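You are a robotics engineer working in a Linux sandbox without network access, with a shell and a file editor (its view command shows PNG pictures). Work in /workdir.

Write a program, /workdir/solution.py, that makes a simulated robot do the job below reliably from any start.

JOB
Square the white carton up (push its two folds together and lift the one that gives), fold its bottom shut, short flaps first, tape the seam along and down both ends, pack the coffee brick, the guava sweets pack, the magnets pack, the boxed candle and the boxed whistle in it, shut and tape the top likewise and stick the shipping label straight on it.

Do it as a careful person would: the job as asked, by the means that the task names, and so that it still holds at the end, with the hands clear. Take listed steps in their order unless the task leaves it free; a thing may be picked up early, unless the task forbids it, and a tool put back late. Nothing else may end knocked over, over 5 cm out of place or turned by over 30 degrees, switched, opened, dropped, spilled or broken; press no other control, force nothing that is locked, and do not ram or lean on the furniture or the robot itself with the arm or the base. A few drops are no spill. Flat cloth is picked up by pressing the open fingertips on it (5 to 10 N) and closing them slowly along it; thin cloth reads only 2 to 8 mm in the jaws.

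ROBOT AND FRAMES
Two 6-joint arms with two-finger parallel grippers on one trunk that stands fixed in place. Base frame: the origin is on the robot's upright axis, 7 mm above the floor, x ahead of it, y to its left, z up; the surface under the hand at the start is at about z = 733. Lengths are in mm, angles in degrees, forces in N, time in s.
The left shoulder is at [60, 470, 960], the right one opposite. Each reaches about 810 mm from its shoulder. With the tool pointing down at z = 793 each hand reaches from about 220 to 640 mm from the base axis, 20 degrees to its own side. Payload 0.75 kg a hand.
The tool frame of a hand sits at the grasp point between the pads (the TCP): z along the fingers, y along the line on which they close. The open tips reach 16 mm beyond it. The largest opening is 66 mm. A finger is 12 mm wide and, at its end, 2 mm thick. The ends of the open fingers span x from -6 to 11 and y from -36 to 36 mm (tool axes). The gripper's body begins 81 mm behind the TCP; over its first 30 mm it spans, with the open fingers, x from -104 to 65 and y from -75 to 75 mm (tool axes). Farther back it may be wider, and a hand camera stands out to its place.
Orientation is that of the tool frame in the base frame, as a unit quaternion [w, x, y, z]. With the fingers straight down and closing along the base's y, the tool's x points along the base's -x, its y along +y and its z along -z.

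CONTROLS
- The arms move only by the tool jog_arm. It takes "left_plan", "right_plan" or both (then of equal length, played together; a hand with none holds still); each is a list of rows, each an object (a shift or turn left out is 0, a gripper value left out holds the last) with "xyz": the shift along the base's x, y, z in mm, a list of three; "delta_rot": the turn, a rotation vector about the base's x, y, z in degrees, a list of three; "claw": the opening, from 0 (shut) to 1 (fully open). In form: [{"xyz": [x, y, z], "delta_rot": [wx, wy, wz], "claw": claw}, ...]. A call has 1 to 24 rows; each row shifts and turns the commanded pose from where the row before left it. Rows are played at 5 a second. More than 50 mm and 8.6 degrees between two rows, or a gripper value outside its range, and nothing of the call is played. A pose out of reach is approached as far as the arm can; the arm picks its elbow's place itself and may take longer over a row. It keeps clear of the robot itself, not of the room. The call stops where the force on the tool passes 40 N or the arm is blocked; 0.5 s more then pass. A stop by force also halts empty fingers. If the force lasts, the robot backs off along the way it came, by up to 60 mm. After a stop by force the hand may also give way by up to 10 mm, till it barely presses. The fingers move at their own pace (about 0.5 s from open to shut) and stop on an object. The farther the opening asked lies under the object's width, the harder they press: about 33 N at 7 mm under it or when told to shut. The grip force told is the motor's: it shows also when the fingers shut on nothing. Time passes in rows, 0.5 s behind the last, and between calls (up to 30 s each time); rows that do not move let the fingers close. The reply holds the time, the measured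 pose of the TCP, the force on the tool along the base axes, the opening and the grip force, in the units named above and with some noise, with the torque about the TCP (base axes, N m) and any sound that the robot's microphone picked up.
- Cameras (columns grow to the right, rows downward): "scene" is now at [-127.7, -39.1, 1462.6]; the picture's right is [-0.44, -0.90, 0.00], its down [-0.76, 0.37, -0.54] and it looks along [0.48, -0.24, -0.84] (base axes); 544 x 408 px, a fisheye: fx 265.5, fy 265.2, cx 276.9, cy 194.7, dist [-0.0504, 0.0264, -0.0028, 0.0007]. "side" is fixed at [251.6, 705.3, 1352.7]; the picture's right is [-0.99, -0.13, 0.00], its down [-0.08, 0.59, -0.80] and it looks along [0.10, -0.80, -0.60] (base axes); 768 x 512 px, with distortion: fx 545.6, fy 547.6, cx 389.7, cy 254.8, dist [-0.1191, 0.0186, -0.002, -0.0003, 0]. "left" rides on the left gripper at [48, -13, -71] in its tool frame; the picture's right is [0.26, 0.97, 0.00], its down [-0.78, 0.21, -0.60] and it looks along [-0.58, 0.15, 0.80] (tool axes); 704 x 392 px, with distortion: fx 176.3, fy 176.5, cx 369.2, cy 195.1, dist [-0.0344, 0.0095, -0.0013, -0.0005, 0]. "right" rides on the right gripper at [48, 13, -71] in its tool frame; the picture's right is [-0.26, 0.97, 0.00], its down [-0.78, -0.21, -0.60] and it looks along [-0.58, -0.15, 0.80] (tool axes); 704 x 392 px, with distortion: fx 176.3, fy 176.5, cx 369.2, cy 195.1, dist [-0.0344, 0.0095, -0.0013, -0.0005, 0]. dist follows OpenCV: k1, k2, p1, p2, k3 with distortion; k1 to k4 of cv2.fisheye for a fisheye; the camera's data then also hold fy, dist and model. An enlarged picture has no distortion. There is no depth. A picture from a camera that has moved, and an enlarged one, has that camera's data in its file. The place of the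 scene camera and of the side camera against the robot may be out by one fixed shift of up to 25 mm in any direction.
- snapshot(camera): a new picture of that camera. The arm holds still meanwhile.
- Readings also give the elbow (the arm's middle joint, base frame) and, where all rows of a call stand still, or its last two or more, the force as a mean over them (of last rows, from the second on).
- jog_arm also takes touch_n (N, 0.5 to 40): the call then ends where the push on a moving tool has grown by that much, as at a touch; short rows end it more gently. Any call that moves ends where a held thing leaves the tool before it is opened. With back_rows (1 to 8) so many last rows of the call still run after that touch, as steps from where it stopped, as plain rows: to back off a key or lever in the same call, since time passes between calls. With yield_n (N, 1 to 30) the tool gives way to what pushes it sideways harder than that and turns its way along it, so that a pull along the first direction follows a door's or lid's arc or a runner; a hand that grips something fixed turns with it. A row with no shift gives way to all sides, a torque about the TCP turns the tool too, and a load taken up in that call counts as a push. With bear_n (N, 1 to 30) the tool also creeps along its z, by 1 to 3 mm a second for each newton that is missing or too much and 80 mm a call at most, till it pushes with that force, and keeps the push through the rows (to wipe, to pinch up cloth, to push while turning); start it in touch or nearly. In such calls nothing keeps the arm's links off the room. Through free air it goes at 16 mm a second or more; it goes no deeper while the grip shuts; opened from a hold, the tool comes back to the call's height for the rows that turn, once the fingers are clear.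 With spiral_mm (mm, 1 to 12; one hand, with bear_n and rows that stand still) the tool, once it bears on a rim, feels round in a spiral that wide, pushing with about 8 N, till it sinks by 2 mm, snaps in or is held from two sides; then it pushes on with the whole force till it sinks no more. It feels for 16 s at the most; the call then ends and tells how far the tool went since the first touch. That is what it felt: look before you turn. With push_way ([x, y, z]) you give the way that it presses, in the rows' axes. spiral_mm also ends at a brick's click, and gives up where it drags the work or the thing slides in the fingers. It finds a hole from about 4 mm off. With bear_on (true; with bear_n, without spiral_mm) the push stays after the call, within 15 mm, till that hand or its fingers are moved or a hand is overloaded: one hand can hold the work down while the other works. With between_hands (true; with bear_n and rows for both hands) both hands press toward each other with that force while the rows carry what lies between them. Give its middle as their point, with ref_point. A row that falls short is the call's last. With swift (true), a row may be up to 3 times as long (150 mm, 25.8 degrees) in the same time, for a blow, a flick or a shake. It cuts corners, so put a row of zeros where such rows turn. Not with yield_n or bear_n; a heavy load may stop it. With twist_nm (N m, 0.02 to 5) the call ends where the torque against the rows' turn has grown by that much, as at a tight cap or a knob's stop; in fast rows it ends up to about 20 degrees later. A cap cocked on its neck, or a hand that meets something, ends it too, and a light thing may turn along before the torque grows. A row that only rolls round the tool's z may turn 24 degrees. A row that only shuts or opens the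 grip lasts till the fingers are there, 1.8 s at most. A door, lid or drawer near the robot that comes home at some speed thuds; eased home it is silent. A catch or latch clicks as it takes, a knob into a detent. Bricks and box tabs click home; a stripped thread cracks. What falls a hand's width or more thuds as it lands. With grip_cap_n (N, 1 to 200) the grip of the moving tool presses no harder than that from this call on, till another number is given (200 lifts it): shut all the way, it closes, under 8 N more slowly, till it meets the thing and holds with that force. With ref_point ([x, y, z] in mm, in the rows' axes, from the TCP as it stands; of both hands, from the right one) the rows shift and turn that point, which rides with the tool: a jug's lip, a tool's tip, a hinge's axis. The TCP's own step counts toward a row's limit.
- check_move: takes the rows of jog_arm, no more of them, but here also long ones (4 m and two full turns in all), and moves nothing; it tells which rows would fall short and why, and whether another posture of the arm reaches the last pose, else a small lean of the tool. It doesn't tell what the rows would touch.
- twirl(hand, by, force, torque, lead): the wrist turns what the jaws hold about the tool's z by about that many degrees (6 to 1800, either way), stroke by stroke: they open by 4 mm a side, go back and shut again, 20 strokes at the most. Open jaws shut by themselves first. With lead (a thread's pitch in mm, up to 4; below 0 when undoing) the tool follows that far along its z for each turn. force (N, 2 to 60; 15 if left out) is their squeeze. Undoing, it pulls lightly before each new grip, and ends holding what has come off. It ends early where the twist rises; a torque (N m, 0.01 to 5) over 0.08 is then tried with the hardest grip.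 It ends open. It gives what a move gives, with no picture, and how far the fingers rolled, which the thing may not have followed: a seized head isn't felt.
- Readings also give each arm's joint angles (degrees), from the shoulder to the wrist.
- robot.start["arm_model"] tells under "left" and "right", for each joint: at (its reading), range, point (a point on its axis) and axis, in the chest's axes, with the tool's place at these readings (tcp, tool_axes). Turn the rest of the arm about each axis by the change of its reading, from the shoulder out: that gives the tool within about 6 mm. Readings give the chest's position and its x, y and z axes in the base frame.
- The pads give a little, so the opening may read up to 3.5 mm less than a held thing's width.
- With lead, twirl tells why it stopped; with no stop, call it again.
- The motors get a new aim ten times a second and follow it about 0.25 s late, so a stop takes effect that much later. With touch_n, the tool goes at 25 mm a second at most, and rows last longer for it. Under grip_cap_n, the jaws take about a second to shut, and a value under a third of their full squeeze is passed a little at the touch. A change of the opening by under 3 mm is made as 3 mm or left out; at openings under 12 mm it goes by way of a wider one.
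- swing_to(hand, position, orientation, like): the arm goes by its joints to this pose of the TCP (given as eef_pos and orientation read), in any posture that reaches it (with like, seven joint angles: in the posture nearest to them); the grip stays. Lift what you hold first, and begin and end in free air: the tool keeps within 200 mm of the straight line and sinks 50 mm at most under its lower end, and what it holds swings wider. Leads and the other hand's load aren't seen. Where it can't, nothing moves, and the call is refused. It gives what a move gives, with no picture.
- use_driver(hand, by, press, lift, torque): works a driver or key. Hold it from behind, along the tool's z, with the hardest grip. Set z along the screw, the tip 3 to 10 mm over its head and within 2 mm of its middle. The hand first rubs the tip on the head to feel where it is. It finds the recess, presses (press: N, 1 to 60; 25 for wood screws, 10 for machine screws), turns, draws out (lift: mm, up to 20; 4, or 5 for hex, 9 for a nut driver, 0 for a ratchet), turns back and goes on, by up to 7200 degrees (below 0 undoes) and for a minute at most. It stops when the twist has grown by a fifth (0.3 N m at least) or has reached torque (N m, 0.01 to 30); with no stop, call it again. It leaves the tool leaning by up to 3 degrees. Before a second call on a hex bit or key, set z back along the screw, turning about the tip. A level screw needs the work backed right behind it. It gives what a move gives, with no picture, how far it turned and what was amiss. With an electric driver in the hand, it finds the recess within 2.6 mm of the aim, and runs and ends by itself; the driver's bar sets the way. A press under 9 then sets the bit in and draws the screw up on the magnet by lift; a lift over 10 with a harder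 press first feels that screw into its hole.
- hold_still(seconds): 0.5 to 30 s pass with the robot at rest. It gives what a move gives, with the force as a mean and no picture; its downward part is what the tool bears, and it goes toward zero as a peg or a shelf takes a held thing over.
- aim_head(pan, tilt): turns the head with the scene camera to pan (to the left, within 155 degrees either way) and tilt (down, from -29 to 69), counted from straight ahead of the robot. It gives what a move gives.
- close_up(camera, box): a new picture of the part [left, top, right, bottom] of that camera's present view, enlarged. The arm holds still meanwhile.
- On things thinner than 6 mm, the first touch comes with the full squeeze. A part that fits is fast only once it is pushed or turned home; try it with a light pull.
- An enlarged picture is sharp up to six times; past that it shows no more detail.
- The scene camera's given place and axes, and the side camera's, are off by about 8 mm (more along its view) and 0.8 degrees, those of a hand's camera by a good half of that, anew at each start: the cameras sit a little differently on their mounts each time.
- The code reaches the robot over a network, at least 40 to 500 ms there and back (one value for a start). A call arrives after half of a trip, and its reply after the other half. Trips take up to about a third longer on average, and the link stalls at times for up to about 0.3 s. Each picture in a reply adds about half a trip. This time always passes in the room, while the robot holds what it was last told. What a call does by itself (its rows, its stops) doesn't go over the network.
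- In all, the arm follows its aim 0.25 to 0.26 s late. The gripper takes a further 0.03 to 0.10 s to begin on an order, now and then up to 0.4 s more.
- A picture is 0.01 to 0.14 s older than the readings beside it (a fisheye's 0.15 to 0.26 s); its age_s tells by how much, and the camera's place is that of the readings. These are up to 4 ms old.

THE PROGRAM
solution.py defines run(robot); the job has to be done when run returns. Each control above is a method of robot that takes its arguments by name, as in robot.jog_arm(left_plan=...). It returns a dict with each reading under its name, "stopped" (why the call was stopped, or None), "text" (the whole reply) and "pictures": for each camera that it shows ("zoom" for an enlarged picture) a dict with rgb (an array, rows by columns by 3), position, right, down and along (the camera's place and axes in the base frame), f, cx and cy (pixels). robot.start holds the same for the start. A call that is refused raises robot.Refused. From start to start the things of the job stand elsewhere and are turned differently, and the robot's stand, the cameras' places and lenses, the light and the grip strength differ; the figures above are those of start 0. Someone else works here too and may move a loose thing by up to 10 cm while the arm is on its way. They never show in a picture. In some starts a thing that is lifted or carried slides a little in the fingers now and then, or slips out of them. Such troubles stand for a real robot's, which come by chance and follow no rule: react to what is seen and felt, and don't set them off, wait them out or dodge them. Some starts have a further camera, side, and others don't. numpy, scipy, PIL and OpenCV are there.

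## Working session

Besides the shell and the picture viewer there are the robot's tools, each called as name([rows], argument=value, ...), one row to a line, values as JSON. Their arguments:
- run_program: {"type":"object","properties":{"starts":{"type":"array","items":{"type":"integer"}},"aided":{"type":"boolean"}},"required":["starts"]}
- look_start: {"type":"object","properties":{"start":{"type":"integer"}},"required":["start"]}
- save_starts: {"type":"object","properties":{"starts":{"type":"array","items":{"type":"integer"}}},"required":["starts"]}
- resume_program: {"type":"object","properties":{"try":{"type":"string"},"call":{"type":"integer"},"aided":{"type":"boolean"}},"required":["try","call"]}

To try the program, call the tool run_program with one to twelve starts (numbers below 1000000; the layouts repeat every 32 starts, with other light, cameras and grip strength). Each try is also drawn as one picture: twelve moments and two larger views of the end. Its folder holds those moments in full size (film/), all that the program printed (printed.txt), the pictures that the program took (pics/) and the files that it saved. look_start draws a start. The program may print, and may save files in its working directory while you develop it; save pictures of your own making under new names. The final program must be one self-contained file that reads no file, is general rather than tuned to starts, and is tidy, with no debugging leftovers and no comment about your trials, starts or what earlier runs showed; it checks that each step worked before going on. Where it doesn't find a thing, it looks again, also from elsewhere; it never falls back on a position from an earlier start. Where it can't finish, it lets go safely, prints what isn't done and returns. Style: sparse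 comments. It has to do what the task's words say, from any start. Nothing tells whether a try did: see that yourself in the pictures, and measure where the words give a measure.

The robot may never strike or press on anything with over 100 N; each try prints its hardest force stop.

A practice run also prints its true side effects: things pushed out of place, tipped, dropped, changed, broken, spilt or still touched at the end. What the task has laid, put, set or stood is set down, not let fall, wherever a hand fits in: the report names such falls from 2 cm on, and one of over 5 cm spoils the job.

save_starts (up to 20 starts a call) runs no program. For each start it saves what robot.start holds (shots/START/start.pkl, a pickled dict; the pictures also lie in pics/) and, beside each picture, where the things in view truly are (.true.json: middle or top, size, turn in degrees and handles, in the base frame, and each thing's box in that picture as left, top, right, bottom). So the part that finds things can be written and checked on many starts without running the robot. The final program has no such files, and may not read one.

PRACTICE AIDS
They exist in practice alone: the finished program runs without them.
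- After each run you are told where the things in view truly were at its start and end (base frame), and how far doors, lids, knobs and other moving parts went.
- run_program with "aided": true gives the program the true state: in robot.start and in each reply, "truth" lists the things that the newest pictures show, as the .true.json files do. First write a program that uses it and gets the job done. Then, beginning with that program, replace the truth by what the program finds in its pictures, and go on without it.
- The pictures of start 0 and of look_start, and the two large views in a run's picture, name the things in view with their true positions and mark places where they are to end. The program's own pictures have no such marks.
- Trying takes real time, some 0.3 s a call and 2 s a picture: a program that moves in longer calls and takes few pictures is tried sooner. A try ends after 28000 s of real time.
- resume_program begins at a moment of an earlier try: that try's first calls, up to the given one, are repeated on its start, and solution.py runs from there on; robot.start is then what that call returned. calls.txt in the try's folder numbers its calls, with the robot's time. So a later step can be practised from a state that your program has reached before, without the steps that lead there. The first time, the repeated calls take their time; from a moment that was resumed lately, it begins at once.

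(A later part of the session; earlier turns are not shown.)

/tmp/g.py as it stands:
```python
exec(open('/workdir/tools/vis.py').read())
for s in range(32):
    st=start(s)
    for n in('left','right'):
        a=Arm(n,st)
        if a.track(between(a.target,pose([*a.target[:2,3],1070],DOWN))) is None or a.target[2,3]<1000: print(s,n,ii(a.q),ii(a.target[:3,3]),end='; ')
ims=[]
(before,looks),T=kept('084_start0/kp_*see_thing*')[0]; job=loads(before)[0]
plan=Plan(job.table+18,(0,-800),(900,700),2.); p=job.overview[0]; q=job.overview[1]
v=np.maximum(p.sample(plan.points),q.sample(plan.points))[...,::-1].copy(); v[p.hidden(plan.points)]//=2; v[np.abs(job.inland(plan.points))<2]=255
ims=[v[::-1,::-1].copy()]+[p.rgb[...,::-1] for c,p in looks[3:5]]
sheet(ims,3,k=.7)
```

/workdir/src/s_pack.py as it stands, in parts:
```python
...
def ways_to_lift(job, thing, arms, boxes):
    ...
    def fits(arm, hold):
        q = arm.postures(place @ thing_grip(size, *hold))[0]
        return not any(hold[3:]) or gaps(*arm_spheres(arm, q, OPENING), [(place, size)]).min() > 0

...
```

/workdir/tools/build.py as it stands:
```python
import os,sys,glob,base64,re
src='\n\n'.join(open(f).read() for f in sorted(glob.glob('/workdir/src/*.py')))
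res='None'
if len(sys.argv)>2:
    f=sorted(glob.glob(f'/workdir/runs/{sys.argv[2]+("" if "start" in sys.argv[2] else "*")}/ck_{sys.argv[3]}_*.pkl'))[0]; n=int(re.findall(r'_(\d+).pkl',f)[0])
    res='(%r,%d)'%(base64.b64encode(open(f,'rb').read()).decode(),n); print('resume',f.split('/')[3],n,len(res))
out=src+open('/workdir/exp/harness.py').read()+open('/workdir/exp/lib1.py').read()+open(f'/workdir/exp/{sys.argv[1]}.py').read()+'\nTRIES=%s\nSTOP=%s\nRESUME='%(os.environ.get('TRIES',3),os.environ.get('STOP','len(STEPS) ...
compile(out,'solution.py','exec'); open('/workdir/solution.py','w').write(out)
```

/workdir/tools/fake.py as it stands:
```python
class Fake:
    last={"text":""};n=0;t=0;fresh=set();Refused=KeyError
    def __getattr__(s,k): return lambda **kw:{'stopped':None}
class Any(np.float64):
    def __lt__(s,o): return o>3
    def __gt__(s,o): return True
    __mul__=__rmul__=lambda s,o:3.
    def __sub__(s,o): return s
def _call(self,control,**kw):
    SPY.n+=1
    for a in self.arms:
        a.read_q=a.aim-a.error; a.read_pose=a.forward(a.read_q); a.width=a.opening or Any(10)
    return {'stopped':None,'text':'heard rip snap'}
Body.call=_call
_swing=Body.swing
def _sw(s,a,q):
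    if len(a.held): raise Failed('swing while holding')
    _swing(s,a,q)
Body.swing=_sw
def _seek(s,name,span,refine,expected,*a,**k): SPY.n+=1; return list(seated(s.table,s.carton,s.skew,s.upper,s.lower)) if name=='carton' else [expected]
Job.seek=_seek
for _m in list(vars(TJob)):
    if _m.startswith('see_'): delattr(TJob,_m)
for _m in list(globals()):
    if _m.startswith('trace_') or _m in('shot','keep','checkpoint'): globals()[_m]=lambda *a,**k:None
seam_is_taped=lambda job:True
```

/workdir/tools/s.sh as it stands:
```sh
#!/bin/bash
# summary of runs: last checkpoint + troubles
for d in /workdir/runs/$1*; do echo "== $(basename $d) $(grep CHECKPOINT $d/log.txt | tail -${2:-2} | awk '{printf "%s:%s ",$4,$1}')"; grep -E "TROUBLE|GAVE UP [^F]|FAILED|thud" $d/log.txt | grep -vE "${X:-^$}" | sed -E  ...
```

```bash
cd /workdir && sed -i 's/\[(place, size)\]).min() > 0$/[(place, size)]).min() > -2/' src/s_pack.py && python3 tools/dryall.py 23 -v | grep -v easiest; TRIES=5 python3 tools/build.py full
```

```text
23: 438c room+1 pack+1
{'squaring': (366, -100, 78), 'work': (335, -130, 109.42857142857143), 'packing': (335, 15.0, 97)}
1 t0 plan aside boxed whi left (0, 0, 0, 0, 0) (467 124) (325 415)
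15 t0 plan left []
183 t0 plan coffee br l (0, 20) 3
202 t0 plan boxed can r (0, -30) 5
217 t0 plan boxed whi l (0, 20) 5
232 t0 plan magnets p l (0, 20) 7
249 t0 plan aside guava swe left (0, 0, 0, 0, 22) (661 194) (340 415)
263 t0 plan guava swe l (0, 20) 0
391 t0 plan slide [('right', 10, ((350, -80, np.float64(109.4285714285714)), 0, 180, 10))]
402 t0 plan label (350 -80 109) 12.00 (0, 30, 90)
```

run_program(starts=[76,78,79,84,85,87,88,89], aided=true)

```text
start 76: the program ran to its end; ended at 1757 s after 1031 calls; force stops 1, the hardest at 42 N; side effects: none; picture: runs/094_start76/film.png
truly, at the start (base frame, mm): white carton middle [340.0, -211.0, 750.0], turned -110.0 degrees; coffee brick middle [266.0, 66.0, 766.0], turned -103.0 degrees; white carton inside top [298.0, -196.0, 836.0], turned -110.0 degrees; guava sweets pack middle [370.0, 64.0, 763.0], turned 152.0 degrees; magnets pack middle [504.0, 181.0, 760.0], turned -166.0 degrees; boxed candle middle [518.0, 39.0, 767.0], turned 136.0 degrees; boxed whistle middle [536.0, -272.0, 765.0], turned -9.0 degrees; shipping label middle [441.0, -425.0, 823.0], turned -114.0 degrees; label feeder middle [465.0, -435.0, 785.0], turned -114.0 degrees; white carton back top flap middle [371.0, -403.0, 760.0], turned to 0.0 degrees (shut 90.0, open 0.0); white carton front top flap middle [429.0, -243.0, 750.0], turned to 0.0 degrees (shut 90.0, open 0.0); white carton back wall middle [282.0, -371.0, 760.0], turned to 178.0 degrees (shut 90.0, open 0.0); white carton left top flap middle [437.0, -209.0, 757.0], turned to 0.0 degrees (shut 90.0, open 0.0); white carton left bottom flap middle [268.0, -147.0, 757.0], turned to 0.0 degrees (shut 90.0, open 0.0); white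 carton left wall middle [352.0, -178.0, 757.0], turned to 2.0 degrees (shut 90.0, open 0.0); white carton front bottom flap middle [252.0, -179.0, 750.0], turned to 0.0 degrees (shut 90.0, open 0.0)
truly, at the end (base frame, mm): white carton middle [317.0, -136.0, 884.0], turned -67.0 degrees; coffee brick middle [342.0, 326.0, 766.0], turned 164.0 degrees; white carton inside top [397.0, -103.0, 929.0], turned -67.0 degrees; guava sweets pack middle [568.0, 264.0, 763.0], turned -16.0 degrees; magnets pack middle [584.0, -91.0, 760.0], turned 90.0 degrees; boxed candle middle [460.0, 318.0, 767.0], turned 165.0 degrees; boxed whistle middle [536.0, -272.0, 765.0], turned -9.0 degrees; shipping label middle [440.0, -426.0, 823.0], turned -113.0 degrees; red tape gun middle [312.0, -620.0, 777.0], turned 11.0 degrees; label feeder middle [464.0, -436.0, 785.0], turned -113.0 degrees; white carton right wall middle [445.0, -218.0, 884.0], turned to 87.8 degrees (shut 90.0, open 0.0); white carton right bottom flap middle [430.0, -178.0, 931.0], turned to 90.0 degrees (shut 90.0, open 0.0); white carton front bottom flap middle [357.0, -119.0, 935.0], turned to 90.2 degrees (shut 90.0, open 0.0); white carton right top flap middle [444.0, -218.0, 795.0], turned to 0.9 degrees (shut 90.0, open 0.0)
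truly, parts that move: white carton back top flap turns from 90 (shut) to 0 (open) degrees: 0 at the start, -1.8 to 3.6 on the way, 2 at the end; white carton front top flap turns from 90 (shut) to 0 (open) degrees: 0 at the start, -1.6 to 3.5 on the way, -0.1 at the end; white carton back wall turns from 90 (shut) to 0 (open) degrees: 178 at the start, 83.2 to 178 on the way, 92.2 at the end; white carton left top flap turns from 90 (shut) to 0 (open) degrees: 0 at the start, 0 to 0 on the way, -0 at the end; white carton left bottom flap turns from 90 (shut) to 0 (open) degrees: 0 at the start, 0 to 94.3 on the way, 90 at the end; white carton left wall turns from 90 (shut) to 0 (open) degrees: 2 at the start, 2 to 96.8 on the way, 87.8 at the end; white carton front bottom flap turns from 90 (shut) to 0 (open) degrees: 0 at the start, -2.1 to 90.3 on the way, 90.2 at the end; white carton back bottom flap turns from 90 (shut) to 0 (open) degrees: 0 at the start, -1.2 to 90.3 on the way, 90.3 at the end
Failed('the tape does not stick to the carton')

start 78: the program ran to its end; ended at 1506 s after 758 calls; force stops 1, the hardest at 40 N; side effects: none; picture: runs/094_start78/film.png
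truly, at the start (base frame, mm): white carton middle [317.0, -137.0, 746.0], turned -71.0 degrees; coffee brick middle [250.0, 60.0, 763.0], turned -52.0 degrees; white carton inside top [275.0, -151.0, 833.0], turned -71.0 degrees; guava sweets pack middle [604.0, 65.0, 760.0], turned -77.0 degrees; magnets pack middle [464.0, 68.0, 757.0], turned -2.0 degrees; boxed candle middle [573.0, -189.0, 764.0], turned 23.0 degrees; boxed whistle middle [510.0, -21.0, 762.0], turned -99.0 degrees; shipping label middle [701.0, -309.0, 820.0], turned -99.0 degrees; white carton back wall middle [371.0, -298.0, 756.0], turned to 178.0 degrees (shut 90.0, open 0.0); white carton back top flap middle [460.0, -268.0, 756.0], turned to 0.0 degrees (shut 90.0, open 0.0); white carton back bottom flap middle [282.0, -328.0, 756.0], turned to 0.0 degrees (shut 90.0, open 0.0); white carton left top flap middle [391.0, -75.0, 753.0], turned to 0.0 degrees (shut 90.0, open 0.0); white carton left wall middle [306.0, -104.0, 753.0], turned to 2.0 degrees (shut 90.0, open 0.0); white carton front top flap middle [406.0, -107.0, 746.0], turned to 0.0 degrees (shut 90.0, open 0.0); white carton front bottom flap middle [228.0, -167.0, 746.0], turned to 0.0 degrees (shut 90.0, open 0.0); white carton left bottom flap middle [220.0, -132.0, 753.0], turned to 0.0 degrees (shut 90.0, open 0.0)
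truly, at the end (base frame, mm): white carton middle [437.0, -56.0, 797.0], turned -73.0 degrees; coffee brick middle [369.0, -18.0, 770.0], turned -75.0 degrees; white carton inside top [354.0, -82.0, 752.0], turned -73.0 degrees; magnets pack middle [372.0, -22.0, 800.0], turned -74.0 degrees; boxed candle middle [302.0, -46.0, 771.0], turned 108.0 degrees; boxed whistle middle [327.0, -139.0, 769.0], turned 115.0 degrees; shipping label middle [321.0, -98.0, 850.0], turned 17.0 degrees; red tape gun middle [523.0, -582.0, 774.0], turned 22.0 degrees; white carton right top flap middle [376.0, -161.0, 844.0], turned to 89.9 degrees (shut 90.0, open 0.0); white carton right wall middle [390.0, -201.0, 797.0], turned to 87.8 degrees (shut 90.0, open 0.0)
truly, parts that move: white carton back wall turns from 90 (shut) to 0 (open) degrees: 178 at the start, 83.8 to 178 on the way, 92.2 at the end; white carton back top flap turns from 90 (shut) to 0 (open) degrees: 0 at the start, -0.9 to 90.3 on the way, 90.2 at the end; white carton back bottom flap turns from 90 (shut) to 0 (open) degrees: 0 at the start, -0.3 to 90.3 on the way, 90 at the end; white carton left top flap turns from 90 (shut) to 0 (open) degrees: 0 at the start, 0 to 94 on the way, 89.9 at the end; white carton left wall turns from 90 (shut) to 0 (open) degrees: 2 at the start, 2 to 96.2 on the way, 87.8 at the end; white carton front top flap turns from 90 (shut) to 0 (open) degrees: 0 at the start, -2.8 to 90.3 on the way, 90.2 at the end; white carton front bottom flap turns from 90 (shut) to 0 (open) degrees: 0 at the start, -2.6 to 90.3 on the way, 90 at the end; white carton left bottom flap turns from 90 (shut) to 0 (open) degrees: 0 at the start, 0 to 94.8 on the way, 89.7 at the end
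Failed('the label is not to be seen')

start 79: the program ran to its end; ended at 1388 s after 648 calls; force stops 0; side effects: none; picture: runs/094_start79/film.png
truly, at the start (base frame, mm): white carton middle [365.0, -4.0, 742.0], turned -88.0 degrees; coffee brick middle [278.0, 235.0, 758.0], turned -88.0 degrees; white carton inside top [320.0, -6.0, 828.0], turned -88.0 degrees; guava sweets pack middle [497.0, 278.0, 755.0], turned -152.0 degrees; magnets pack middle [368.0, 197.0, 752.0], turned 140.0 degrees; boxed candle middle [555.0, 166.0, 759.0], turned -136.0 degrees; boxed whistle middle [571.0, -3.0, 757.0], turned 55.0 degrees; shipping label middle [630.0, -228.0, 815.0], turned -113.0 degrees; white carton left wall middle [363.0, 31.0, 749.0], turned to 2.0 degrees (shut 90.0, open 0.0); white carton left top flap middle [453.0, 35.0, 749.0], turned to 0.0 degrees (shut 90.0, open 0.0); white carton left bottom flap middle [273.0, 27.0, 749.0], turned to 0.0 degrees (shut 90.0, open 0.0); white carton back bottom flap middle [278.0, -178.0, 752.0], turned to 0.0 degrees (shut 90.0, open 0.0); white carton front bottom flap middle [271.0, -8.0, 742.0], turned to 0.0 degrees (shut 90.0, open 0.0); white carton front top flap middle [458.0, 0.0, 742.0], turned to 0.0 degrees (shut 90.0, open 0.0); white carton back wall middle [372.0, -174.0, 752.0], turned to 178.0 degrees (shut 90.0, open 0.0); white carton right bottom flap middle [284.0, -213.0, 745.0], turned to -0.0 degrees (shut 90.0, open 0.0)
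truly, at the end (base frame, mm): white carton middle [432.0, 6.0, 792.0], turned -73.0 degrees; coffee brick middle [370.0, 44.0, 765.0], turned 107.0 degrees; white carton inside top [349.0, -19.0, 748.0], turned -73.0 degrees; guava sweets pack middle [403.0, -63.0, 762.0], turned -74.0 degrees; magnets pack middle [372.0, 42.0, 795.0], turned 108.0 degrees; boxed candle middle [305.0, 23.0, 766.0], turned -73.0 degrees; boxed whistle middle [329.0, -71.0, 764.0], turned 107.0 degrees; shipping label middle [314.0, -36.0, 845.0], turned 18.0 degrees; red tape gun middle [523.0, -463.0, 769.0], turned 17.0 degrees
truly, parts that move: white carton left wall turns from 90 (shut) to 0 (open) degrees: 2 at the start, 2 to 94.1 on the way, 87.7 at the end; white carton left top flap turns from 90 (shut) to 0 (open) degrees: 0 at the start, 0 to 94.4 on the way, 90 at the end; white carton left bottom flap turns from 90 (shut) to 0 (open) degrees: 0 at the start, 0 to 94.1 on the way, 89.7 at the end; white carton back bottom flap turns from 90 (shut) to 0 (open) degrees: 0 at the start, -1.1 to 90.3 on the way, 90 at the end; white carton front bottom flap turns from 90 (shut) to 0 (open) degrees: 0 at the start, -3.1 to 90.3 on the way, 90 at the end; white carton front top flap turns from 90 (shut) to 0 (open) degrees: 0 at the start, -0.8 to 90.3 on the way, 90.2 at the end; white carton back wall turns from 90 (shut) to 0 (open) degrees: 178 at the start, 86 to 178 on the way, 92.3 at the end; white carton right bottom flap turns from 90 (shut) to 0 (open) degrees: -0 at the start, -0 to 121.6 on the way, 89.7 at the end

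start 84: the program ran to its end; ended at 1311 s after 643 calls; force stops 0; side effects: none; picture: runs/094_start84/film.png
truly, at the start (base frame, mm): white carton middle [378.0, 31.0, 741.0], turned -87.0 degrees; coffee brick middle [221.0, 313.0, 757.0], turned -93.0 degrees; white carton inside top [333.0, 28.0, 828.0], turned -87.0 degrees; guava sweets pack middle [391.0, 402.0, 754.0], turned 105.0 degrees; magnets pack middle [347.0, 297.0, 751.0], turned -7.0 degrees; boxed candle middle [566.0, 318.0, 758.0], turned -45.0 degrees; boxed whistle middle [580.0, 218.0, 756.0], turned -71.0 degrees; shipping label middle [600.0, -158.0, 814.0], turned -68.0 degrees; white carton back bottom flap middle [293.0, -144.0, 751.0], turned to 0.0 degrees (shut 90.0, open 0.0); white carton front bottom flap middle [284.0, 26.0, 741.0], turned to 0.0 degrees (shut 90.0, open 0.0); white carton left bottom flap middle [286.0, 61.0, 748.0], turned to 0.0 degrees (shut 90.0, open 0.0); white carton back wall middle [387.0, -139.0, 751.0], turned to 178.0 degrees (shut 90.0, open 0.0); white carton left wall middle [376.0, 66.0, 748.0], turned to 2.0 degrees (shut 90.0, open 0.0); white carton back top flap middle [481.0, -134.0, 751.0], turned to 0.0 degrees (shut 90.0, open 0.0); white carton front top flap middle [472.0, 36.0, 741.0], turned to 0.0 degrees (shut 90.0, open 0.0); white carton left top flap middle [466.0, 71.0, 748.0], turned to 0.0 degrees (shut 90.0, open 0.0)
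truly, at the end (base frame, mm): white carton middle [430.0, -48.0, 792.0], turned -69.0 degrees; coffee brick middle [366.0, -14.0, 764.0], turned 111.0 degrees; white carton inside top [349.0, -79.0, 747.0], turned -69.0 degrees; guava sweets pack middle [403.0, -117.0, 761.0], turned -68.0 degrees; magnets pack middle [365.0, -18.0, 794.0], turned -68.0 degrees; boxed candle middle [294.0, -40.0, 765.0], turned 112.0 degrees; boxed whistle middle [332.0, -133.0, 763.0], turned -66.0 degrees; shipping label middle [316.0, -97.0, 844.0], turned 22.0 degrees; red tape gun middle [491.0, -358.0, 768.0], turned -6.0 degrees; white carton right top flap middle [377.0, -156.0, 838.0], turned to 90.0 degrees (shut 90.0, open 0.0); white carton right wall middle [394.0, -196.0, 792.0], turned to 87.8 degrees (shut 90.0, open 0.0)
truly, parts that move: white carton back bottom flap turns from 90 (shut) to 0 (open) degrees: 0 at the start, -1.1 to 90.3 on the way, 90 at the end; white carton front bottom flap turns from 90 (shut) to 0 (open) degrees: 0 at the start, -2.2 to 90.3 on the way, 90 at the end; white carton left bottom flap turns from 90 (shut) to 0 (open) degrees: 0 at the start, 0 to 94.6 on the way, 89.7 at the end; white carton back wall turns from 90 (shut) to 0 (open) degrees: 178 at the start, 82.2 to 178 on the way, 92.2 at the end; white carton left wall turns from 90 (shut) to 0 (open) degrees: 2 at the start, 2 to 97.8 on the way, 87.8 at the end; white carton back top flap turns from 90 (shut) to 0 (open) degrees: 0 at the start, -0.8 to 90.3 on the way, 90.3 at the end; white carton front top flap turns from 90 (shut) to 0 (open) degrees: 0 at the start, -1.1 to 90.3 on the way, 90.2 at the end; white carton left top flap turns from 90 (shut) to 0 (open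) degrees: 0 at the start, 0 to 94.5 on the way, 90 at the end

start 85: the program ran to its end; ended at 1378 s after 670 calls; force stops 0; side effects: none; picture: runs/094_start85/film.png
truly, at the start (base frame, mm): white carton middle [391.0, 68.0, 732.0], turned -98.0 degrees; coffee brick middle [323.0, 245.0, 748.0], turned 175.0 degrees; white carton inside top [347.0, 75.0, 819.0], turned -98.0 degrees; guava sweets pack middle [274.0, 395.0, 745.0], turned -53.0 degrees; magnets pack middle [401.0, 388.0, 742.0], turned 34.0 degrees; boxed candle middle [526.0, 245.0, 749.0], turned 12.0 degrees; boxed whistle middle [583.0, 33.0, 747.0], turned -5.0 degrees; shipping label middle [589.0, -177.0, 806.0], turned -127.0 degrees; red tape gun middle [417.0, -395.0, 759.0], turned 2.0 degrees; white carton left wall middle [396.0, 103.0, 739.0], turned to 2.0 degrees (shut 90.0, open 0.0); white carton left bottom flap middle [307.0, 116.0, 739.0], turned to 0.0 degrees (shut 90.0, open 0.0); white carton left top flap middle [485.0, 89.0, 739.0], turned to 0.0 degrees (shut 90.0, open 0.0); white carton front bottom flap middle [298.0, 82.0, 732.0], turned to 0.0 degrees (shut 90.0, open 0.0); white carton front top flap middle [484.0, 54.0, 732.0], turned to 0.0 degrees (shut 90.0, open 0.0)
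truly, at the end (base frame, mm): white carton middle [387.0, -84.0, 783.0], turned -70.0 degrees; coffee brick middle [321.0, -45.0, 756.0], turned 114.0 degrees; white carton inside top [306.0, -114.0, 738.0], turned -70.0 degrees; guava sweets pack middle [361.0, -154.0, 752.0], turned 112.0 degrees; magnets pack middle [320.0, -50.0, 785.0], turned -65.0 degrees; boxed candle middle [256.0, -76.0, 756.0], turned -68.0 degrees; boxed whistle middle [291.0, -165.0, 754.0], turned -61.0 degrees; shipping label middle [275.0, -134.0, 835.0], turned 20.0 degrees; red tape gun middle [419.0, -397.0, 759.0], turned 2.0 degrees; white carton right top flap middle [333.0, -191.0, 830.0], turned to 89.9 degrees (shut 90.0, open 0.0); white carton right wall middle [349.0, -231.0, 783.0], turned to 87.7 degrees (shut 90.0, open 0.0)
truly, parts that move: white carton left wall turns from 90 (shut) to 0 (open) degrees: 2 at the start, 2 to 94.2 on the way, 87.7 at the end; white carton left bottom flap turns from 90 (shut) to 0 (open) degrees: 0 at the start, 0 to 93 on the way, 89.7 at the end; white carton left top flap turns from 90 (shut) to 0 (open) degrees: 0 at the start, -0.1 to 92.5 on the way, 89.9 at the end; white carton front bottom flap turns from 90 (shut) to 0 (open) degrees: 0 at the start, -2.5 to 90.3 on the way, 90 at the end; white carton front top flap turns from 90 (shut) to 0 (open) degrees: 0 at the start, -2.1 to 90.3 on the way, 90.2 at the end; white carton right top flap turns from 90 (shut) to 0 (open) degrees: -0 at the start, -3.4 to 122.5 on the way, 89.9 at the end; white carton right wall turns from 90 (shut) to 0 (open) degrees: 2 at the start, 2 to 94.2 on the way, 87.7 at the end; white carton back top flap turns from 90 (shut) to 0 (open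) degrees: 0 at the start, -1.5 to 90.3 on the way, 90.2 at the end

start 87: the program ran to its end; ended at 1070 s after 539 calls; force stops 0; side effects: none; picture: runs/094_start87/film.png
truly, at the start (base frame, mm): white carton middle [384.0, -21.0, 734.0], turned -101.0 degrees; coffee brick middle [410.0, 253.0, 750.0], turned -165.0 degrees; white carton inside top [340.0, -12.0, 821.0], turned -101.0 degrees; guava sweets pack middle [661.0, 194.0, 747.0], turned -116.0 degrees; magnets pack middle [513.0, 206.0, 744.0], turned 174.0 degrees; boxed candle middle [547.0, -100.0, 751.0], turned 70.0 degrees; boxed whistle middle [467.0, 124.0, 749.0], turned -26.0 degrees; shipping label middle [551.0, -283.0, 807.0], turned -101.0 degrees; white carton back wall middle [351.0, -187.0, 744.0], turned to 178.0 degrees (shut 90.0, open 0.0); white carton back top flap middle [443.0, -205.0, 744.0], turned to 0.0 degrees (shut 90.0, open 0.0); white carton back bottom flap middle [259.0, -169.0, 744.0], turned to 0.0 degrees (shut 90.0, open 0.0); white carton front top flap middle [476.0, -39.0, 734.0], turned to 0.0 degrees (shut 90.0, open 0.0); white carton left wall middle [390.0, 14.0, 741.0], turned to 2.0 degrees (shut 90.0, open 0.0); label feeder middle [577.0, -288.0, 770.0], turned -101.0 degrees; white carton left top flap middle [479.0, -3.0, 741.0], turned to 0.0 degrees (shut 90.0, open 0.0); white carton front bottom flap middle [292.0, -2.0, 734.0], turned to 0.0 degrees (shut 90.0, open 0.0)
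truly, at the end (base frame, mm): white carton middle [416.0, 30.0, 785.0], turned -82.0 degrees; coffee brick middle [358.0, 78.0, 757.0], turned 98.0 degrees; white carton inside top [330.0, 18.0, 740.0], turned -82.0 degrees; guava sweets pack middle [662.0, 193.0, 747.0], turned -117.0 degrees; magnets pack middle [358.0, 75.0, 787.0], turned -83.0 degrees; boxed whistle middle [301.0, -24.0, 756.0], turned -79.0 degrees; shipping label middle [551.0, -283.0, 807.0], turned -101.0 degrees; red tape gun middle [350.0, -452.0, 761.0], turned -3.0 degrees; white carton left top flap middle [314.0, 136.0, 874.0], turned to -0.3 degrees (shut 90.0, open 0.0); white carton right top flap middle [346.0, -107.0, 874.0], turned to -1.4 degrees (shut 90.0, open 0.0)
truly, parts that move: white carton back wall turns from 90 (shut) to 0 (open) degrees: 178 at the start, 85.8 to 178 on the way, 92.3 at the end; white carton back top flap turns from 90 (shut) to 0 (open) degrees: 0 at the start, -1 to 3.2 on the way, 0 at the end; white carton back bottom flap turns from 90 (shut) to 0 (open) degrees: 0 at the start, -0.8 to 90.3 on the way, 90 at the end; white carton front top flap turns from 90 (shut) to 0 (open) degrees: 0 at the start, -1.8 to 0.8 on the way, -0.5 at the end; white carton left wall turns from 90 (shut) to 0 (open) degrees: 2 at the start, 2 to 94.2 on the way, 87.7 at the end; white carton left top flap turns from 90 (shut) to 0 (open) degrees: 0 at the start, -0.3 to 0 on the way, -0.3 at the end; white carton front bottom flap turns from 90 (shut) to 0 (open) degrees: 0 at the start, -1.9 to 90.3 on the way, 90 at the end; white carton left bottom flap turns from 90 (shut) to 0 (open) degrees: 0 at the start, 0 to 93.8 on the way, 89.7 at the end
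Failed('no hand can take the guava sweets pack to the carton')

start 88: the program ran to its end; ended at 1543 s after 725 calls; force stops 0; side effects: none; picture: runs/094_start88/film.png
truly, at the start (base frame, mm): white carton middle [345.0, 18.0, 747.0], turned -77.0 degrees; coffee brick middle [311.0, 240.0, 763.0], turned -94.0 degrees; white carton inside top [301.0, 8.0, 833.0], turned -77.0 degrees; guava sweets pack middle [528.0, 241.0, 760.0], turned 4.0 degrees; magnets pack middle [571.0, 63.0, 757.0], turned 42.0 degrees; boxed candle middle [348.0, 372.0, 764.0], turned 169.0 degrees; boxed whistle middle [646.0, 154.0, 762.0], turned -101.0 degrees; shipping label middle [645.0, -213.0, 820.0], turned -77.0 degrees; white carton back wall middle [382.0, -148.0, 757.0], turned to 178.0 degrees (shut 90.0, open 0.0); white carton back bottom flap middle [290.0, -169.0, 757.0], turned to 0.0 degrees (shut 90.0, open 0.0); white carton back top flap middle [473.0, -128.0, 757.0], turned to 0.0 degrees (shut 90.0, open 0.0); white carton front bottom flap middle [253.0, -3.0, 747.0], turned to 0.0 degrees (shut 90.0, open 0.0); white carton left wall middle [337.0, 52.0, 754.0], turned to 2.0 degrees (shut 90.0, open 0.0); white carton left bottom flap middle [249.0, 32.0, 754.0], turned to 0.0 degrees (shut 90.0, open 0.0); white carton front top flap middle [436.0, 38.0, 747.0], turned to 0.0 degrees (shut 90.0, open 0.0); white carton left top flap middle [425.0, 72.0, 754.0], turned to 0.0 degrees (shut 90.0, open 0.0)
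truly, at the end (base frame, mm): white carton middle [430.0, -48.0, 797.0], turned -73.0 degrees; coffee brick middle [367.0, -5.0, 770.0], turned 111.0 degrees; white carton inside top [347.0, -74.0, 753.0], turned -73.0 degrees; guava sweets pack middle [396.0, -115.0, 767.0], turned -73.0 degrees; magnets pack middle [370.0, -11.0, 813.0], turned 107.0 degrees; boxed candle middle [299.0, -34.0, 771.0], turned 107.0 degrees; boxed whistle middle [328.0, -128.0, 769.0], turned -71.0 degrees; shipping label middle [309.0, -87.0, 850.0], turned 17.0 degrees; red tape gun middle [474.0, -439.0, 774.0], turned 25.0 degrees; white carton right top flap middle [369.0, -152.0, 844.0], turned to 89.9 degrees (shut 90.0, open 0.0); white carton right wall middle [383.0, -193.0, 797.0], turned to 88.1 degrees (shut 90.0, open 0.0)
truly, parts that move: white carton back wall turns from 90 (shut) to 0 (open) degrees: 178 at the start, 86.2 to 178 on the way, 91.9 at the end; white carton back bottom flap turns from 90 (shut) to 0 (open) degrees: 0 at the start, -1.1 to 90.3 on the way, 90 at the end; white carton back top flap turns from 90 (shut) to 0 (open) degrees: 0 at the start, -4.4 to 90.2 on the way, 90.2 at the end; white carton front bottom flap turns from 90 (shut) to 0 (open) degrees: 0 at the start, -2.7 to 90.3 on the way, 90 at the end; white carton left wall turns from 90 (shut) to 0 (open) degrees: 2 at the start, 2 to 93.8 on the way, 88.1 at the end; white carton left bottom flap turns from 90 (shut) to 0 (open) degrees: 0 at the start, 0 to 94.6 on the way, 89.7 at the end; white carton front top flap turns from 90 (shut) to 0 (open) degrees: 0 at the start, -1.8 to 90.3 on the way, 90.1 at the end; white carton left top flap turns from 90 (shut) to 0 (open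) degrees: 0 at the start, -23.4 to 93.1 on the way, 89.9 at the end

start 89: the program ran to its end; ended at 1428 s after 639 calls; force stops 1, the hardest at 40 N; side effects: none; picture: runs/094_start89/film.png
truly, at the start (base frame, mm): white carton middle [395.0, 13.0, 744.0], turned -90.0 degrees; coffee brick middle [256.0, 289.0, 760.0], turned -104.0 degrees; white carton inside top [351.0, 13.0, 831.0], turned -90.0 degrees; guava sweets pack middle [348.0, 287.0, 757.0], turned -90.0 degrees; magnets pack middle [485.0, 209.0, 754.0], turned 142.0 degrees; boxed candle middle [566.0, 366.0, 761.0], turned -109.0 degrees; boxed whistle middle [623.0, 103.0, 759.0], turned -153.0 degrees; shipping label middle [568.0, -212.0, 818.0], turned -81.0 degrees; white carton front bottom flap middle [301.0, 12.0, 744.0], turned to 0.0 degrees (shut 90.0, open 0.0); white carton left bottom flap middle [305.0, 48.0, 751.0], turned to 0.0 degrees (shut 90.0, open 0.0); white carton left wall middle [395.0, 48.0, 751.0], turned to 2.0 degrees (shut 90.0, open 0.0); white carton back wall middle [395.0, -157.0, 754.0], turned to 178.0 degrees (shut 90.0, open 0.0); white carton back bottom flap middle [301.0, -157.0, 754.0], turned to 0.0 degrees (shut 90.0, open 0.0); white carton front top flap middle [489.0, 13.0, 744.0], turned to 0.0 degrees (shut 90.0, open 0.0); white carton right bottom flap middle [305.0, -193.0, 747.0], turned to -0.0 degrees (shut 90.0, open 0.0); white carton left top flap middle [485.0, 48.0, 751.0], turned to 0.0 degrees (shut 90.0, open 0.0)
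truly, at the end (base frame, mm): white carton middle [426.0, -50.0, 795.0], turned -72.0 degrees; coffee brick middle [370.0, -13.0, 767.0], turned 113.0 degrees; white carton inside top [344.0, -78.0, 750.0], turned -72.0 degrees; guava sweets pack middle [402.0, -119.0, 764.0], turned -72.0 degrees; magnets pack middle [369.0, -13.0, 797.0], turned 110.0 degrees; boxed candle middle [300.0, -37.0, 768.0], turned -72.0 degrees; boxed whistle middle [330.0, -130.0, 766.0], turned -62.0 degrees; shipping label middle [307.0, -94.0, 847.0], turned 20.0 degrees; red tape gun middle [508.0, -415.0, 771.0], turned -9.0 degrees; white carton right top flap middle [368.0, -156.0, 842.0], turned to 90.0 degrees (shut 90.0, open 0.0); white carton right wall middle [383.0, -196.0, 795.0], turned to 87.7 degrees (shut 90.0, open 0.0)
truly, parts that move: white carton front bottom flap turns from 90 (shut) to 0 (open) degrees: 0 at the start, -2.4 to 90.3 on the way, 90 at the end; white carton left bottom flap turns from 90 (shut) to 0 (open) degrees: 0 at the start, 0 to 93.4 on the way, 89.7 at the end; white carton left wall turns from 90 (shut) to 0 (open) degrees: 2 at the start, 2 to 95.6 on the way, 87.7 at the end; white carton back wall turns from 90 (shut) to 0 (open) degrees: 178 at the start, 84.4 to 178 on the way, 92.3 at the end; white carton back bottom flap turns from 90 (shut) to 0 (open) degrees: 0 at the start, -1.2 to 90.3 on the way, 90 at the end; white carton front top flap turns from 90 (shut) to 0 (open) degrees: 0 at the start, -1.7 to 90.3 on the way, 90.2 at the end; white carton right bottom flap turns from 90 (shut) to 0 (open) degrees: -0 at the start, -0 to 121.3 on the way, 89.7 at the end; white carton left top flap turns from 90 (shut) to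 0 (open) degrees: 0 at the start, 0 to 96 on the way, 90 at the end
```

```bash
cd /workdir; tools/s.sh 094; cat tools/g.py; cat tools/vis.py
```

```text
== 094_start76 stand:400 fold1:442 
314 a move was stopped in row 6 (right hand): the force on the tool passed its limit at 42 N  open_carton>bring>slide_carton>press_and_slide>lines>move:324
509 the tape does not stick to the carton tape_seam>lay_tape:2140
550 see_thing 11/11! 11/12! 0/13! 0/6! 11/11! 11/12! 0/13! 0/6! 11/11! 14/15! 11/11! 0/0! FAILED
598 see_carton 32/83! FAILED
598 the carton is not to be seen tape_seam>shut_flaps>fold_flaps>fly>see_carton:1380
604 see_carton 25/90! FAILED
660 see_carton 35/82! FAILED
== 094_start78 fold2:530 tape2:619 
53 a move was stopped in row 6 (left hand): the held thing left the tool make_room>move_aside>pick>line>move:324
441 a move was stopped in row 20 (left hand): the held thing left the tool fill>pack_one>move_aside>put>fly>travel>move:324
642 a move was stopped in row 2 (right hand): the force on the tool passed its limit at 40 N  stick_label>take_label>settle>move:324
695 see_stuck_label 0/0! FAILED
695 the label is not to be seen stick_label>see_stuck_label:1460
715 see_stuck_label 0/0! FAILED
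715 the label is not to be seen stick_label>see_stuck_label:1460
== 094_start79 label:646 tidy:648 
381 the boxed whistle is not in the fingers fill>pack_one>move_aside>pick:2300
== 094_start84 label:641 tidy:643 
325 a move was out of reach fill>pack_one>move_aside>pick>line>move:324
340 a move was out of reach fill>pack_one>move_aside>pick>line>move:324
356 a move was out of reach fill>pack_one>move_aside>pick>line>move:324
371 a move was out of reach fill>pack_one>move_aside>pick>line>move:324
== 094_start85 label:668 tidy:670 
246 see_carton 40/84! FAILED
246 the carton is not to be seen turn_over>carry>see_carton:1380
279 see_carton 47/94! FAILED
279 the carton is not to be seen turn_over>carry>see_carton:1380
408 the left arm does not reach fill>pack_one>move_aside>pick>line>stroke>__init__:276
== 094_start87 tape1:295 flip:318 
256 a move was out of reach tape_seam>return_gun>line>move:324
330 a move was stopped in row 6 (left hand): the held thing left the tool fill>pack_one>pick>line>move:324
448 the left arm does not reach fill>pack_one>move_aside>pick>line>stroke>__init__:276
473 no hand can take the guava sweets pack to the carton fill:2594
500 no hand can take the guava sweets pack to the carton fill:2594
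527 no hand can take the guava sweets pack to the carton fill:2594
== 094_start88 label:723 tidy:725 
53 the magnets pack is not in the fingers make_room>move_aside>pick:2300
76 the magnets pack is not in the fingers make_room>move_aside>pick:2300
385 see_thing 0/71! FAILED
385 the boxed candle is not to be seen fill>pack_one>pick>see_thing:1420
499 a move was stopped in row 5 (left hand): the arm was blocked shut_flaps>fold_flaps>sweep>move:324
== 094_start89 label:637 tidy:639 
309 a move was stopped in row 3 (left hand): the force on the tool passed its limit at 40 N  fill>pack_one>put>line>move:324
# g.py run from to [name]: truth of a thing + hand per call
import pickle,sys
r,lo,hi=sys.argv[1],int(sys.argv[2]),int(sys.argv[3]); nm=(sys.argv+['gun'])[4]
for n,k,d,kw in pickle.load(open(f'/workdir/runs/{r}/trace.pkl','rb')):
    if lo<=n<=hi and 'left_eef_pos' in d:
        print(n,k[:4],'t%.0f'%d['time_s'],*['%s%d %s w%s F%s'%(a[0],len(kw[a+'_plan']),[round(x) for x in d[a+'_eef_pos']],d[a+'_gripper_width'],[round(x) for x in d[a+'_force']]) for a in('left','right') if a+'_plan' in kw],*[([round(x) for x in t['centre']],t['yaw'],t['tilt']) for t in d.get('truth') or [] if t['name'].endswith(nm)][:1],(d.get('stopped') or '')[8:18])
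exec(open('/workdir/tools/load.py').read())
def woodof(ps):
    v=np.concatenate([p.rgb.reshape(-1,1,3) for p in ps]); h,s,l=hsv(v); return np.median(v[(h>=10)&(h<=20)&(s>70)&(s<170)&(l>60)],0)
AL,AR=arms()
def prep(p,wood,ql=PARKED,qr=PARKED,wl=66,wr=66,boxes=()):
    p.balanced=np.float32(p.rgb*WOOD/wood); a,b=arm_spheres(AL,ql,wl),arm_spheres(AR,qr,wr); p.spheres=(np.r_[a[0][0],b[0][0]],np.r_[a[1],b[1]]); p.boxes=[PLATFORM,*boxes]; return p
def sheet(ims,n,name='m',k=1):
    ims=[cv2.resize(i,None,fx=k,fy=k,interpolation=cv2.INTER_AREA) for i in ims]
    h,w=max(i.shape[0] for i in ims),max(i.shape[1] for i in ims); ims=[cv2.copyMakeBorder(i,0,h-i.shape[0],0,w-i.shape[1],0) for i in ims]; ims+=[ims[0]*0]*(-len(ims)%n)
    cv2.imwrite(f'/workdir/view/{name}.png',np.vstack([np.hstack(ims[i:i+n]) for i in range(0,len(ims),n)]))
def again(pat,ims=None,**more):
    """repeats the kept see_* calls with the present code"""
    global SPY
    class S: n=t=0
    for f in sorted(glob.glob('/workdir/runs/'+pat)):
        SPY=S(); (before,looks),SPY.T=loads(open(f,'rb').read()); SPY.fresh=set(SPY.T); SPY.T.setdefault('right wall',{'now':90}); job,m,a,k=loads(before); k.pop('flaps',0) and k.update(by=fit_flaps); k.update(more); _RATIO.clear(); _OV.clear()
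        def look(c,*_,**__):
            if not looks: raise Failed('no more pictures')
            c,p=looks.pop(0); p.balanced=np.float32(p.rgb*job.body.balance[c]); return p
        job.look=look; job.park=lambda *a:None
        try: v=versus(job,m,a,getattr(Job,m)(job,*a,**k))
        except (Failed,ValueError) as e: v=(str(e)[:30],)
        print(f[14:-4].replace('/kp_',' ').replace('start',''),*_RATIO,*v)
        if ims is not None: ims+=_OV
```

```bash
cd /workdir && sed -n '/CHECKPOINT fold1/,/^551 /p' runs/094_start76/log.txt | cut -c1-170 | head -60; grep -E "plan |^31[0-9] " runs/094_start76/log.txt | cut -c1-170
```

```text
442 t697 CHECKPOINT fold1 real 762
443 t697 see_gun 105/112 ?
444 t697 see_gun 105/112 ?
444 t697 easiest right (12,) 9.61 (-43 2 101 -168 -94 -56) 
447 t702 see_gun 175/189 (-1 2 0; 0.7)
447 t702 easiest right (12,) 10.42 (-43 2 101 -168 -94 -56) 
469 t743 see_held_gun 67/73 roller err (1 -3 3) slid (-2 3 1 0 -17 -1) 21.80
477 t753 see_held_gun 68/74 roller err (-2 1 6) slid (3 5 0 2 2 -1) 21.80
483 t762 deep 15.70 (1 0 3)
489 t779 see_carton 81/105 at (397 -107 108) err (0 0 1 0) skew 4 (90 42 89 46) W88 B[89 89 45 46] T[0? 0? 0? 2?]
498 t789 see_carton 75/100 at (399 -107 109) err (-1 -1 1 1) skew 4 (90 90 90 91) W88 B[90 90 90 90] T[0 0? 0? 2?]
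499 t793 aim (-161 0 -55) read (-159 -1 -54) true (-155 21 -59) F (-1 0 -1) 15.50 (1 1 -1)
500 t793 see_held_gun 86/100 roller err (2 -3 -3) slid (-10 0 -1 -5 4 -1) 15.50
501 t796 aim (-138 0 -55) read (-138 0 -57) true (-135 2 -54) F (-1 1 0) 15.50 (1 1 -1)
502 t800 aim (-128 0 -8) read (-120 0 -7) true (-135 14 -13) F (-3 0 -9) 17.20 (1 1 -1)
503 t802 aim (-156 0 -55) read (-155 1 -55) true (-160 20 -54) F (2 0 -1) 15.70 (1 1 -1)
504 t804 aim (-138 0 -55) read (-137 1 -55) true (-142 20 -56) F (-1 -7 -8) 15.70 (1 1 -1)
505 t808 aim (-128 0 -8) read (-115 2 -8) true (-136 18 -17) F (-5 -1 -10) 18.20 (1 1 -1)
506 t811 aim (-156 0 -55) read (-155 1 -56) true (-159 24 -55) F (0 -1 -1) 15.80 (1 1 -1)
507 t813 aim (-138 0 -55) read (-136 0 -55) true (-140 21 -55) F (-1 -6 -7) 15.80 (1 1 -1)
508 t817 aim (-128 0 -8) read (-107 4 -6) true (-135 23 -20) F (-4 0 -10) 19.40 (1 1 -1)
509 t819 aim (-156 0 -55) read (-155 2 -55) true (-160 29 -56) F (0 -1 0) 16.00 (1 1 -1)
509 t819 TROUBLE the tape does not stick to the carton tape_seam:2576>lay_tape:2140
513 t824 see_carton 70/82 at (392 -84 108) err (0 -1 1 1) skew 4 (89 35 90 91) W88 B[89 89 58 58] T[0 0? 0? 2?]
515 t830 see_carton 99/111 at (394 -77 106) err (1 -1 1 1) skew 4 (89 37 90 54) W88 B[89? 89 53 53] T[0? 0 0? 2?]
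516 t830 see_label 32/34 (-1 -0 1; 0.3)
517 t830 see_thing 51/51 coffee br (-0 0 0; 0.8) (55 36)
518 t830 see_thing 45/49 guava swe (0 0 0; 0.4) (50 30)
519 t830 see_thing 47/48 boxed can (-0 0 0; 0.4) (40 38)
550 t830 see_thing 11/11! 11/12! 0/13! 0/6! 11/11! 11/12! 0/13! 0/6! 11/11! 14/15! 11/11! 0/0! FAILED
560 t830 see_thing 0/0! 0/4! 0/19! 0/0! 0/0! 39/39 magnets p (1 1 -0; 1.6) (50 24)
560 t830 easiest right (12,) 8.62 (-44 4 106 -168 -88 -57) 
568 t932 see_gun 110/117 (-0 2 -0; -0.0)
568 t932 easiest left (195,) 13.53 (39 27 130 138 64 30) 
568 t932 easiest right (330,) 9.86 (5 39 102 -100 -90 8) 
571 t939 see_carton 92/114 at (393 -76 106) err (0 0 1 0) skew 4 (88 37 90 54) W88 B[89 89 53 53] T[0 0 -1? 1?]
580 t952 see_carton 92/110 at (396 -111 112) err (-1 0 1 0) skew 3 (89 43 89 52) W90 B[87 88 52 52] T[0 0? -1? 1?]
581 t952 see_carton 91/111 at (396 -111 112) err (0 0 1 0) skew 3 (88 43 89 52) W90 B[87 88 52 52] T[0 0? -1? 1?]
584 t964 see_carton 94/115 at (396 -110 112) err (-1 0 1 0) skew 2 (88 43 89 52) W90 B[87 88 52 52] T[0? 0? -1? 1?]
587 t970 easiest right (10,) 9.39 (9 27 99 -98 -91 1) 
589 t975 see_carton 92/107 at (390 -113 113) err (0 0 1 0) skew 2 (89 70 89 51) W90 B[89 88 69 50] T[0 0? 0 1?]
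598 t995 see_carton 32/83! FAILED
598 t995 TROUBLE the carton is not to be seen tape_seam:2569>shut_flaps:2560>fold_flaps:1888>fly:1850>see_carton:1380
604 t1008 see_carton 25/90! FAILED
609 t1022 see_carton 96/110 at (370 -64 116) err (-19 52 -36 12) skew 4 (88 39 89 54) W88 B[90? 89 52 53?] T[0? 0? 4? -2?]
610 t1022 see_label 33/34 (-1 0 1; 0.3)
611 t1022 see_gun 110/117 (0 2 -0; 0.1)
612 t1022 see_thing 51/51 coffee br (-0 0 0; 0.8) (55 36)
613 t1022 see_thing 47/51 guava swe (0 0 0; 0.4) (50 30)
614 t1022 see_thing 48/48 boxed can (0 0 0; 0.5) (40 38)
615 t1022 see_thing 14/14 boxed whi (1 1 0; 0.1) (45 34)
628 t1022 see_thing 0/0! 0/19! 0/0! 0/24! 0/0! 44/48 magnets p (1 0 0; 1.0) (50 24)
628 t1022 easiest left (45,) 13.10 (50 25 141 161 72 -130) 
628 t1022 easiest right (150,) 13.91 (8 45 90 75 95 13) 
631 t1042 see_carton 96/115 at (370 -64 116) err (2 -1 1 1) skew 4 (88 39 89 54) W88 B[89 89 52 53] T[0 0 4? -2?]
640 t1055 see_carton 97/109 at (398 -111 113) err (1 -1 1 1) skew 2 (89 39 89 53) W90 B[87 87 52 52] T[0 0 4? -2?]
641 t1055 see_carton 98/109 at (398 -111 113) err (1 -1 1 1) skew 2 (89 39 89 53) W90 B[87 87 52 52] T[0 0 4? -2?]
643 t1061 see_carton 92/113 at (398 -111 113) err (1 -1 1 1) skew 2 (89 39 89 53) W90 B[87 87 52 52] T[0? 0 4? -2?]
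646 t1067 easiest right (25,) 10.00 (10 17 108 -99 -76 1) 
651 t1080 see_carton 90/107 at (393 -111 115) err (1 0 1 1) skew 2 (89 71 89 51) W90 B[89 88 69 50] T[0 0? 1? -2?]
44 t66 plan {'squaring': (378, 20, 74), 'work': (395, -110, 112.28571428571429), 'packing': (335, 15.0, 97)}
45 t80 plan aside coffee br left (0, 0, 0, 0, 0) (263 61) (340 325)
65 t111 plan aside guava swe left (0, 0, 0, 0, 0) (367 60) (565 265)
91 t152 plan aside boxed can left (180, -15, 0, 0, 0) (514 34) (460 310)
110 t180 plan aside magnets p left (0, 0, 0, 0, 0) (500 177) (310 75)
133 t210 plan aside magnets p right (180, -15, 0, 0, 0) (308 75) (580 -110)
153 t246 plan aside magnets p right (180, -30, 0, 0, 0) (577 -110) (580 -95)
174 t275 plan aside magnets p right (180, -30, 0, 0, 0) (582 -96) (580 -95)
197 t303 plan aside magnets p right (180, -30, 0, 0, 0) (581 -93) (580 -95)
223 t333 plan aside magnets p right (180, -30, 0, 0, 0) (580 -93) (580 -95)
246 t360 plan aside magnets p right (180, -30, 0.2, 0, 0) (585 -94) (580 -95)
264 t383 plan aside magnets p right (180, -45, 0, 0, 0) (582 -94) (580 -95)
283 t406 plan aside magnets p right (180, -30, 0, 0, 0) (580 -94) (580 -95)
306 t435 plan left ['magnets pack']
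307 t438 plan slide [('right', 13, ((378, 20, np.float64(70.0058155495834)), 0, 0, -10))]
314 t450 TEXT ['stopped in row 6 (right hand): the force on the tool passed its limit at 42 N (the readings are from after the stop); the commanded pose is now the measur
314 t450 TROUBLE a move was stopped in row 6 (right hand): the force on the tool passed its limit at 42 N (the readings are from after the stop); the commanded pose is no
318 t455 see_carton 38/45 at (310 -297 69) err (0 -3 0 0) skew 88 (0 0 0 0) W2 B[0 - 0 0] T[0 - 0 0]
327 t459 plan slide [('right', 14, ((378, 20, np.float64(69.33320975659893)), 0, 0, -10))]
341 t490 plan slide [('left', 14, ((378, 20, 74), np.float64(136.0), 225, -10)), ('right', 15, ((378, 20, 74), np.float64(-136.0), 0, 10))]
691 t1123 plan slide [('left', 14, ((np.float64(333.2660212799168), np.float64(-33.92950135367587), 112.28571428571429), np.float64(80.0), 180, -10)), ('right', 14, ((np.
709 t1167 plan slide [('left', 14, ((np.float64(318.2570771094184), np.float64(-48.52837171544495), 112.28571428571429), np.float64(80.0), 180, -10)), ('right', 14, ((np.
722 t1194 plan slide [('left', 15, ((np.float64(327.9702787337638), np.float64(-40.088299141366136), 112.28571428571429), np.float64(80.0), 180, -10)), ('right', 15, ((np
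734 t1213 plan slide [('right', 15, ((395, -110, np.float64(112.47248336201906)), 0, 180, 10))]
```

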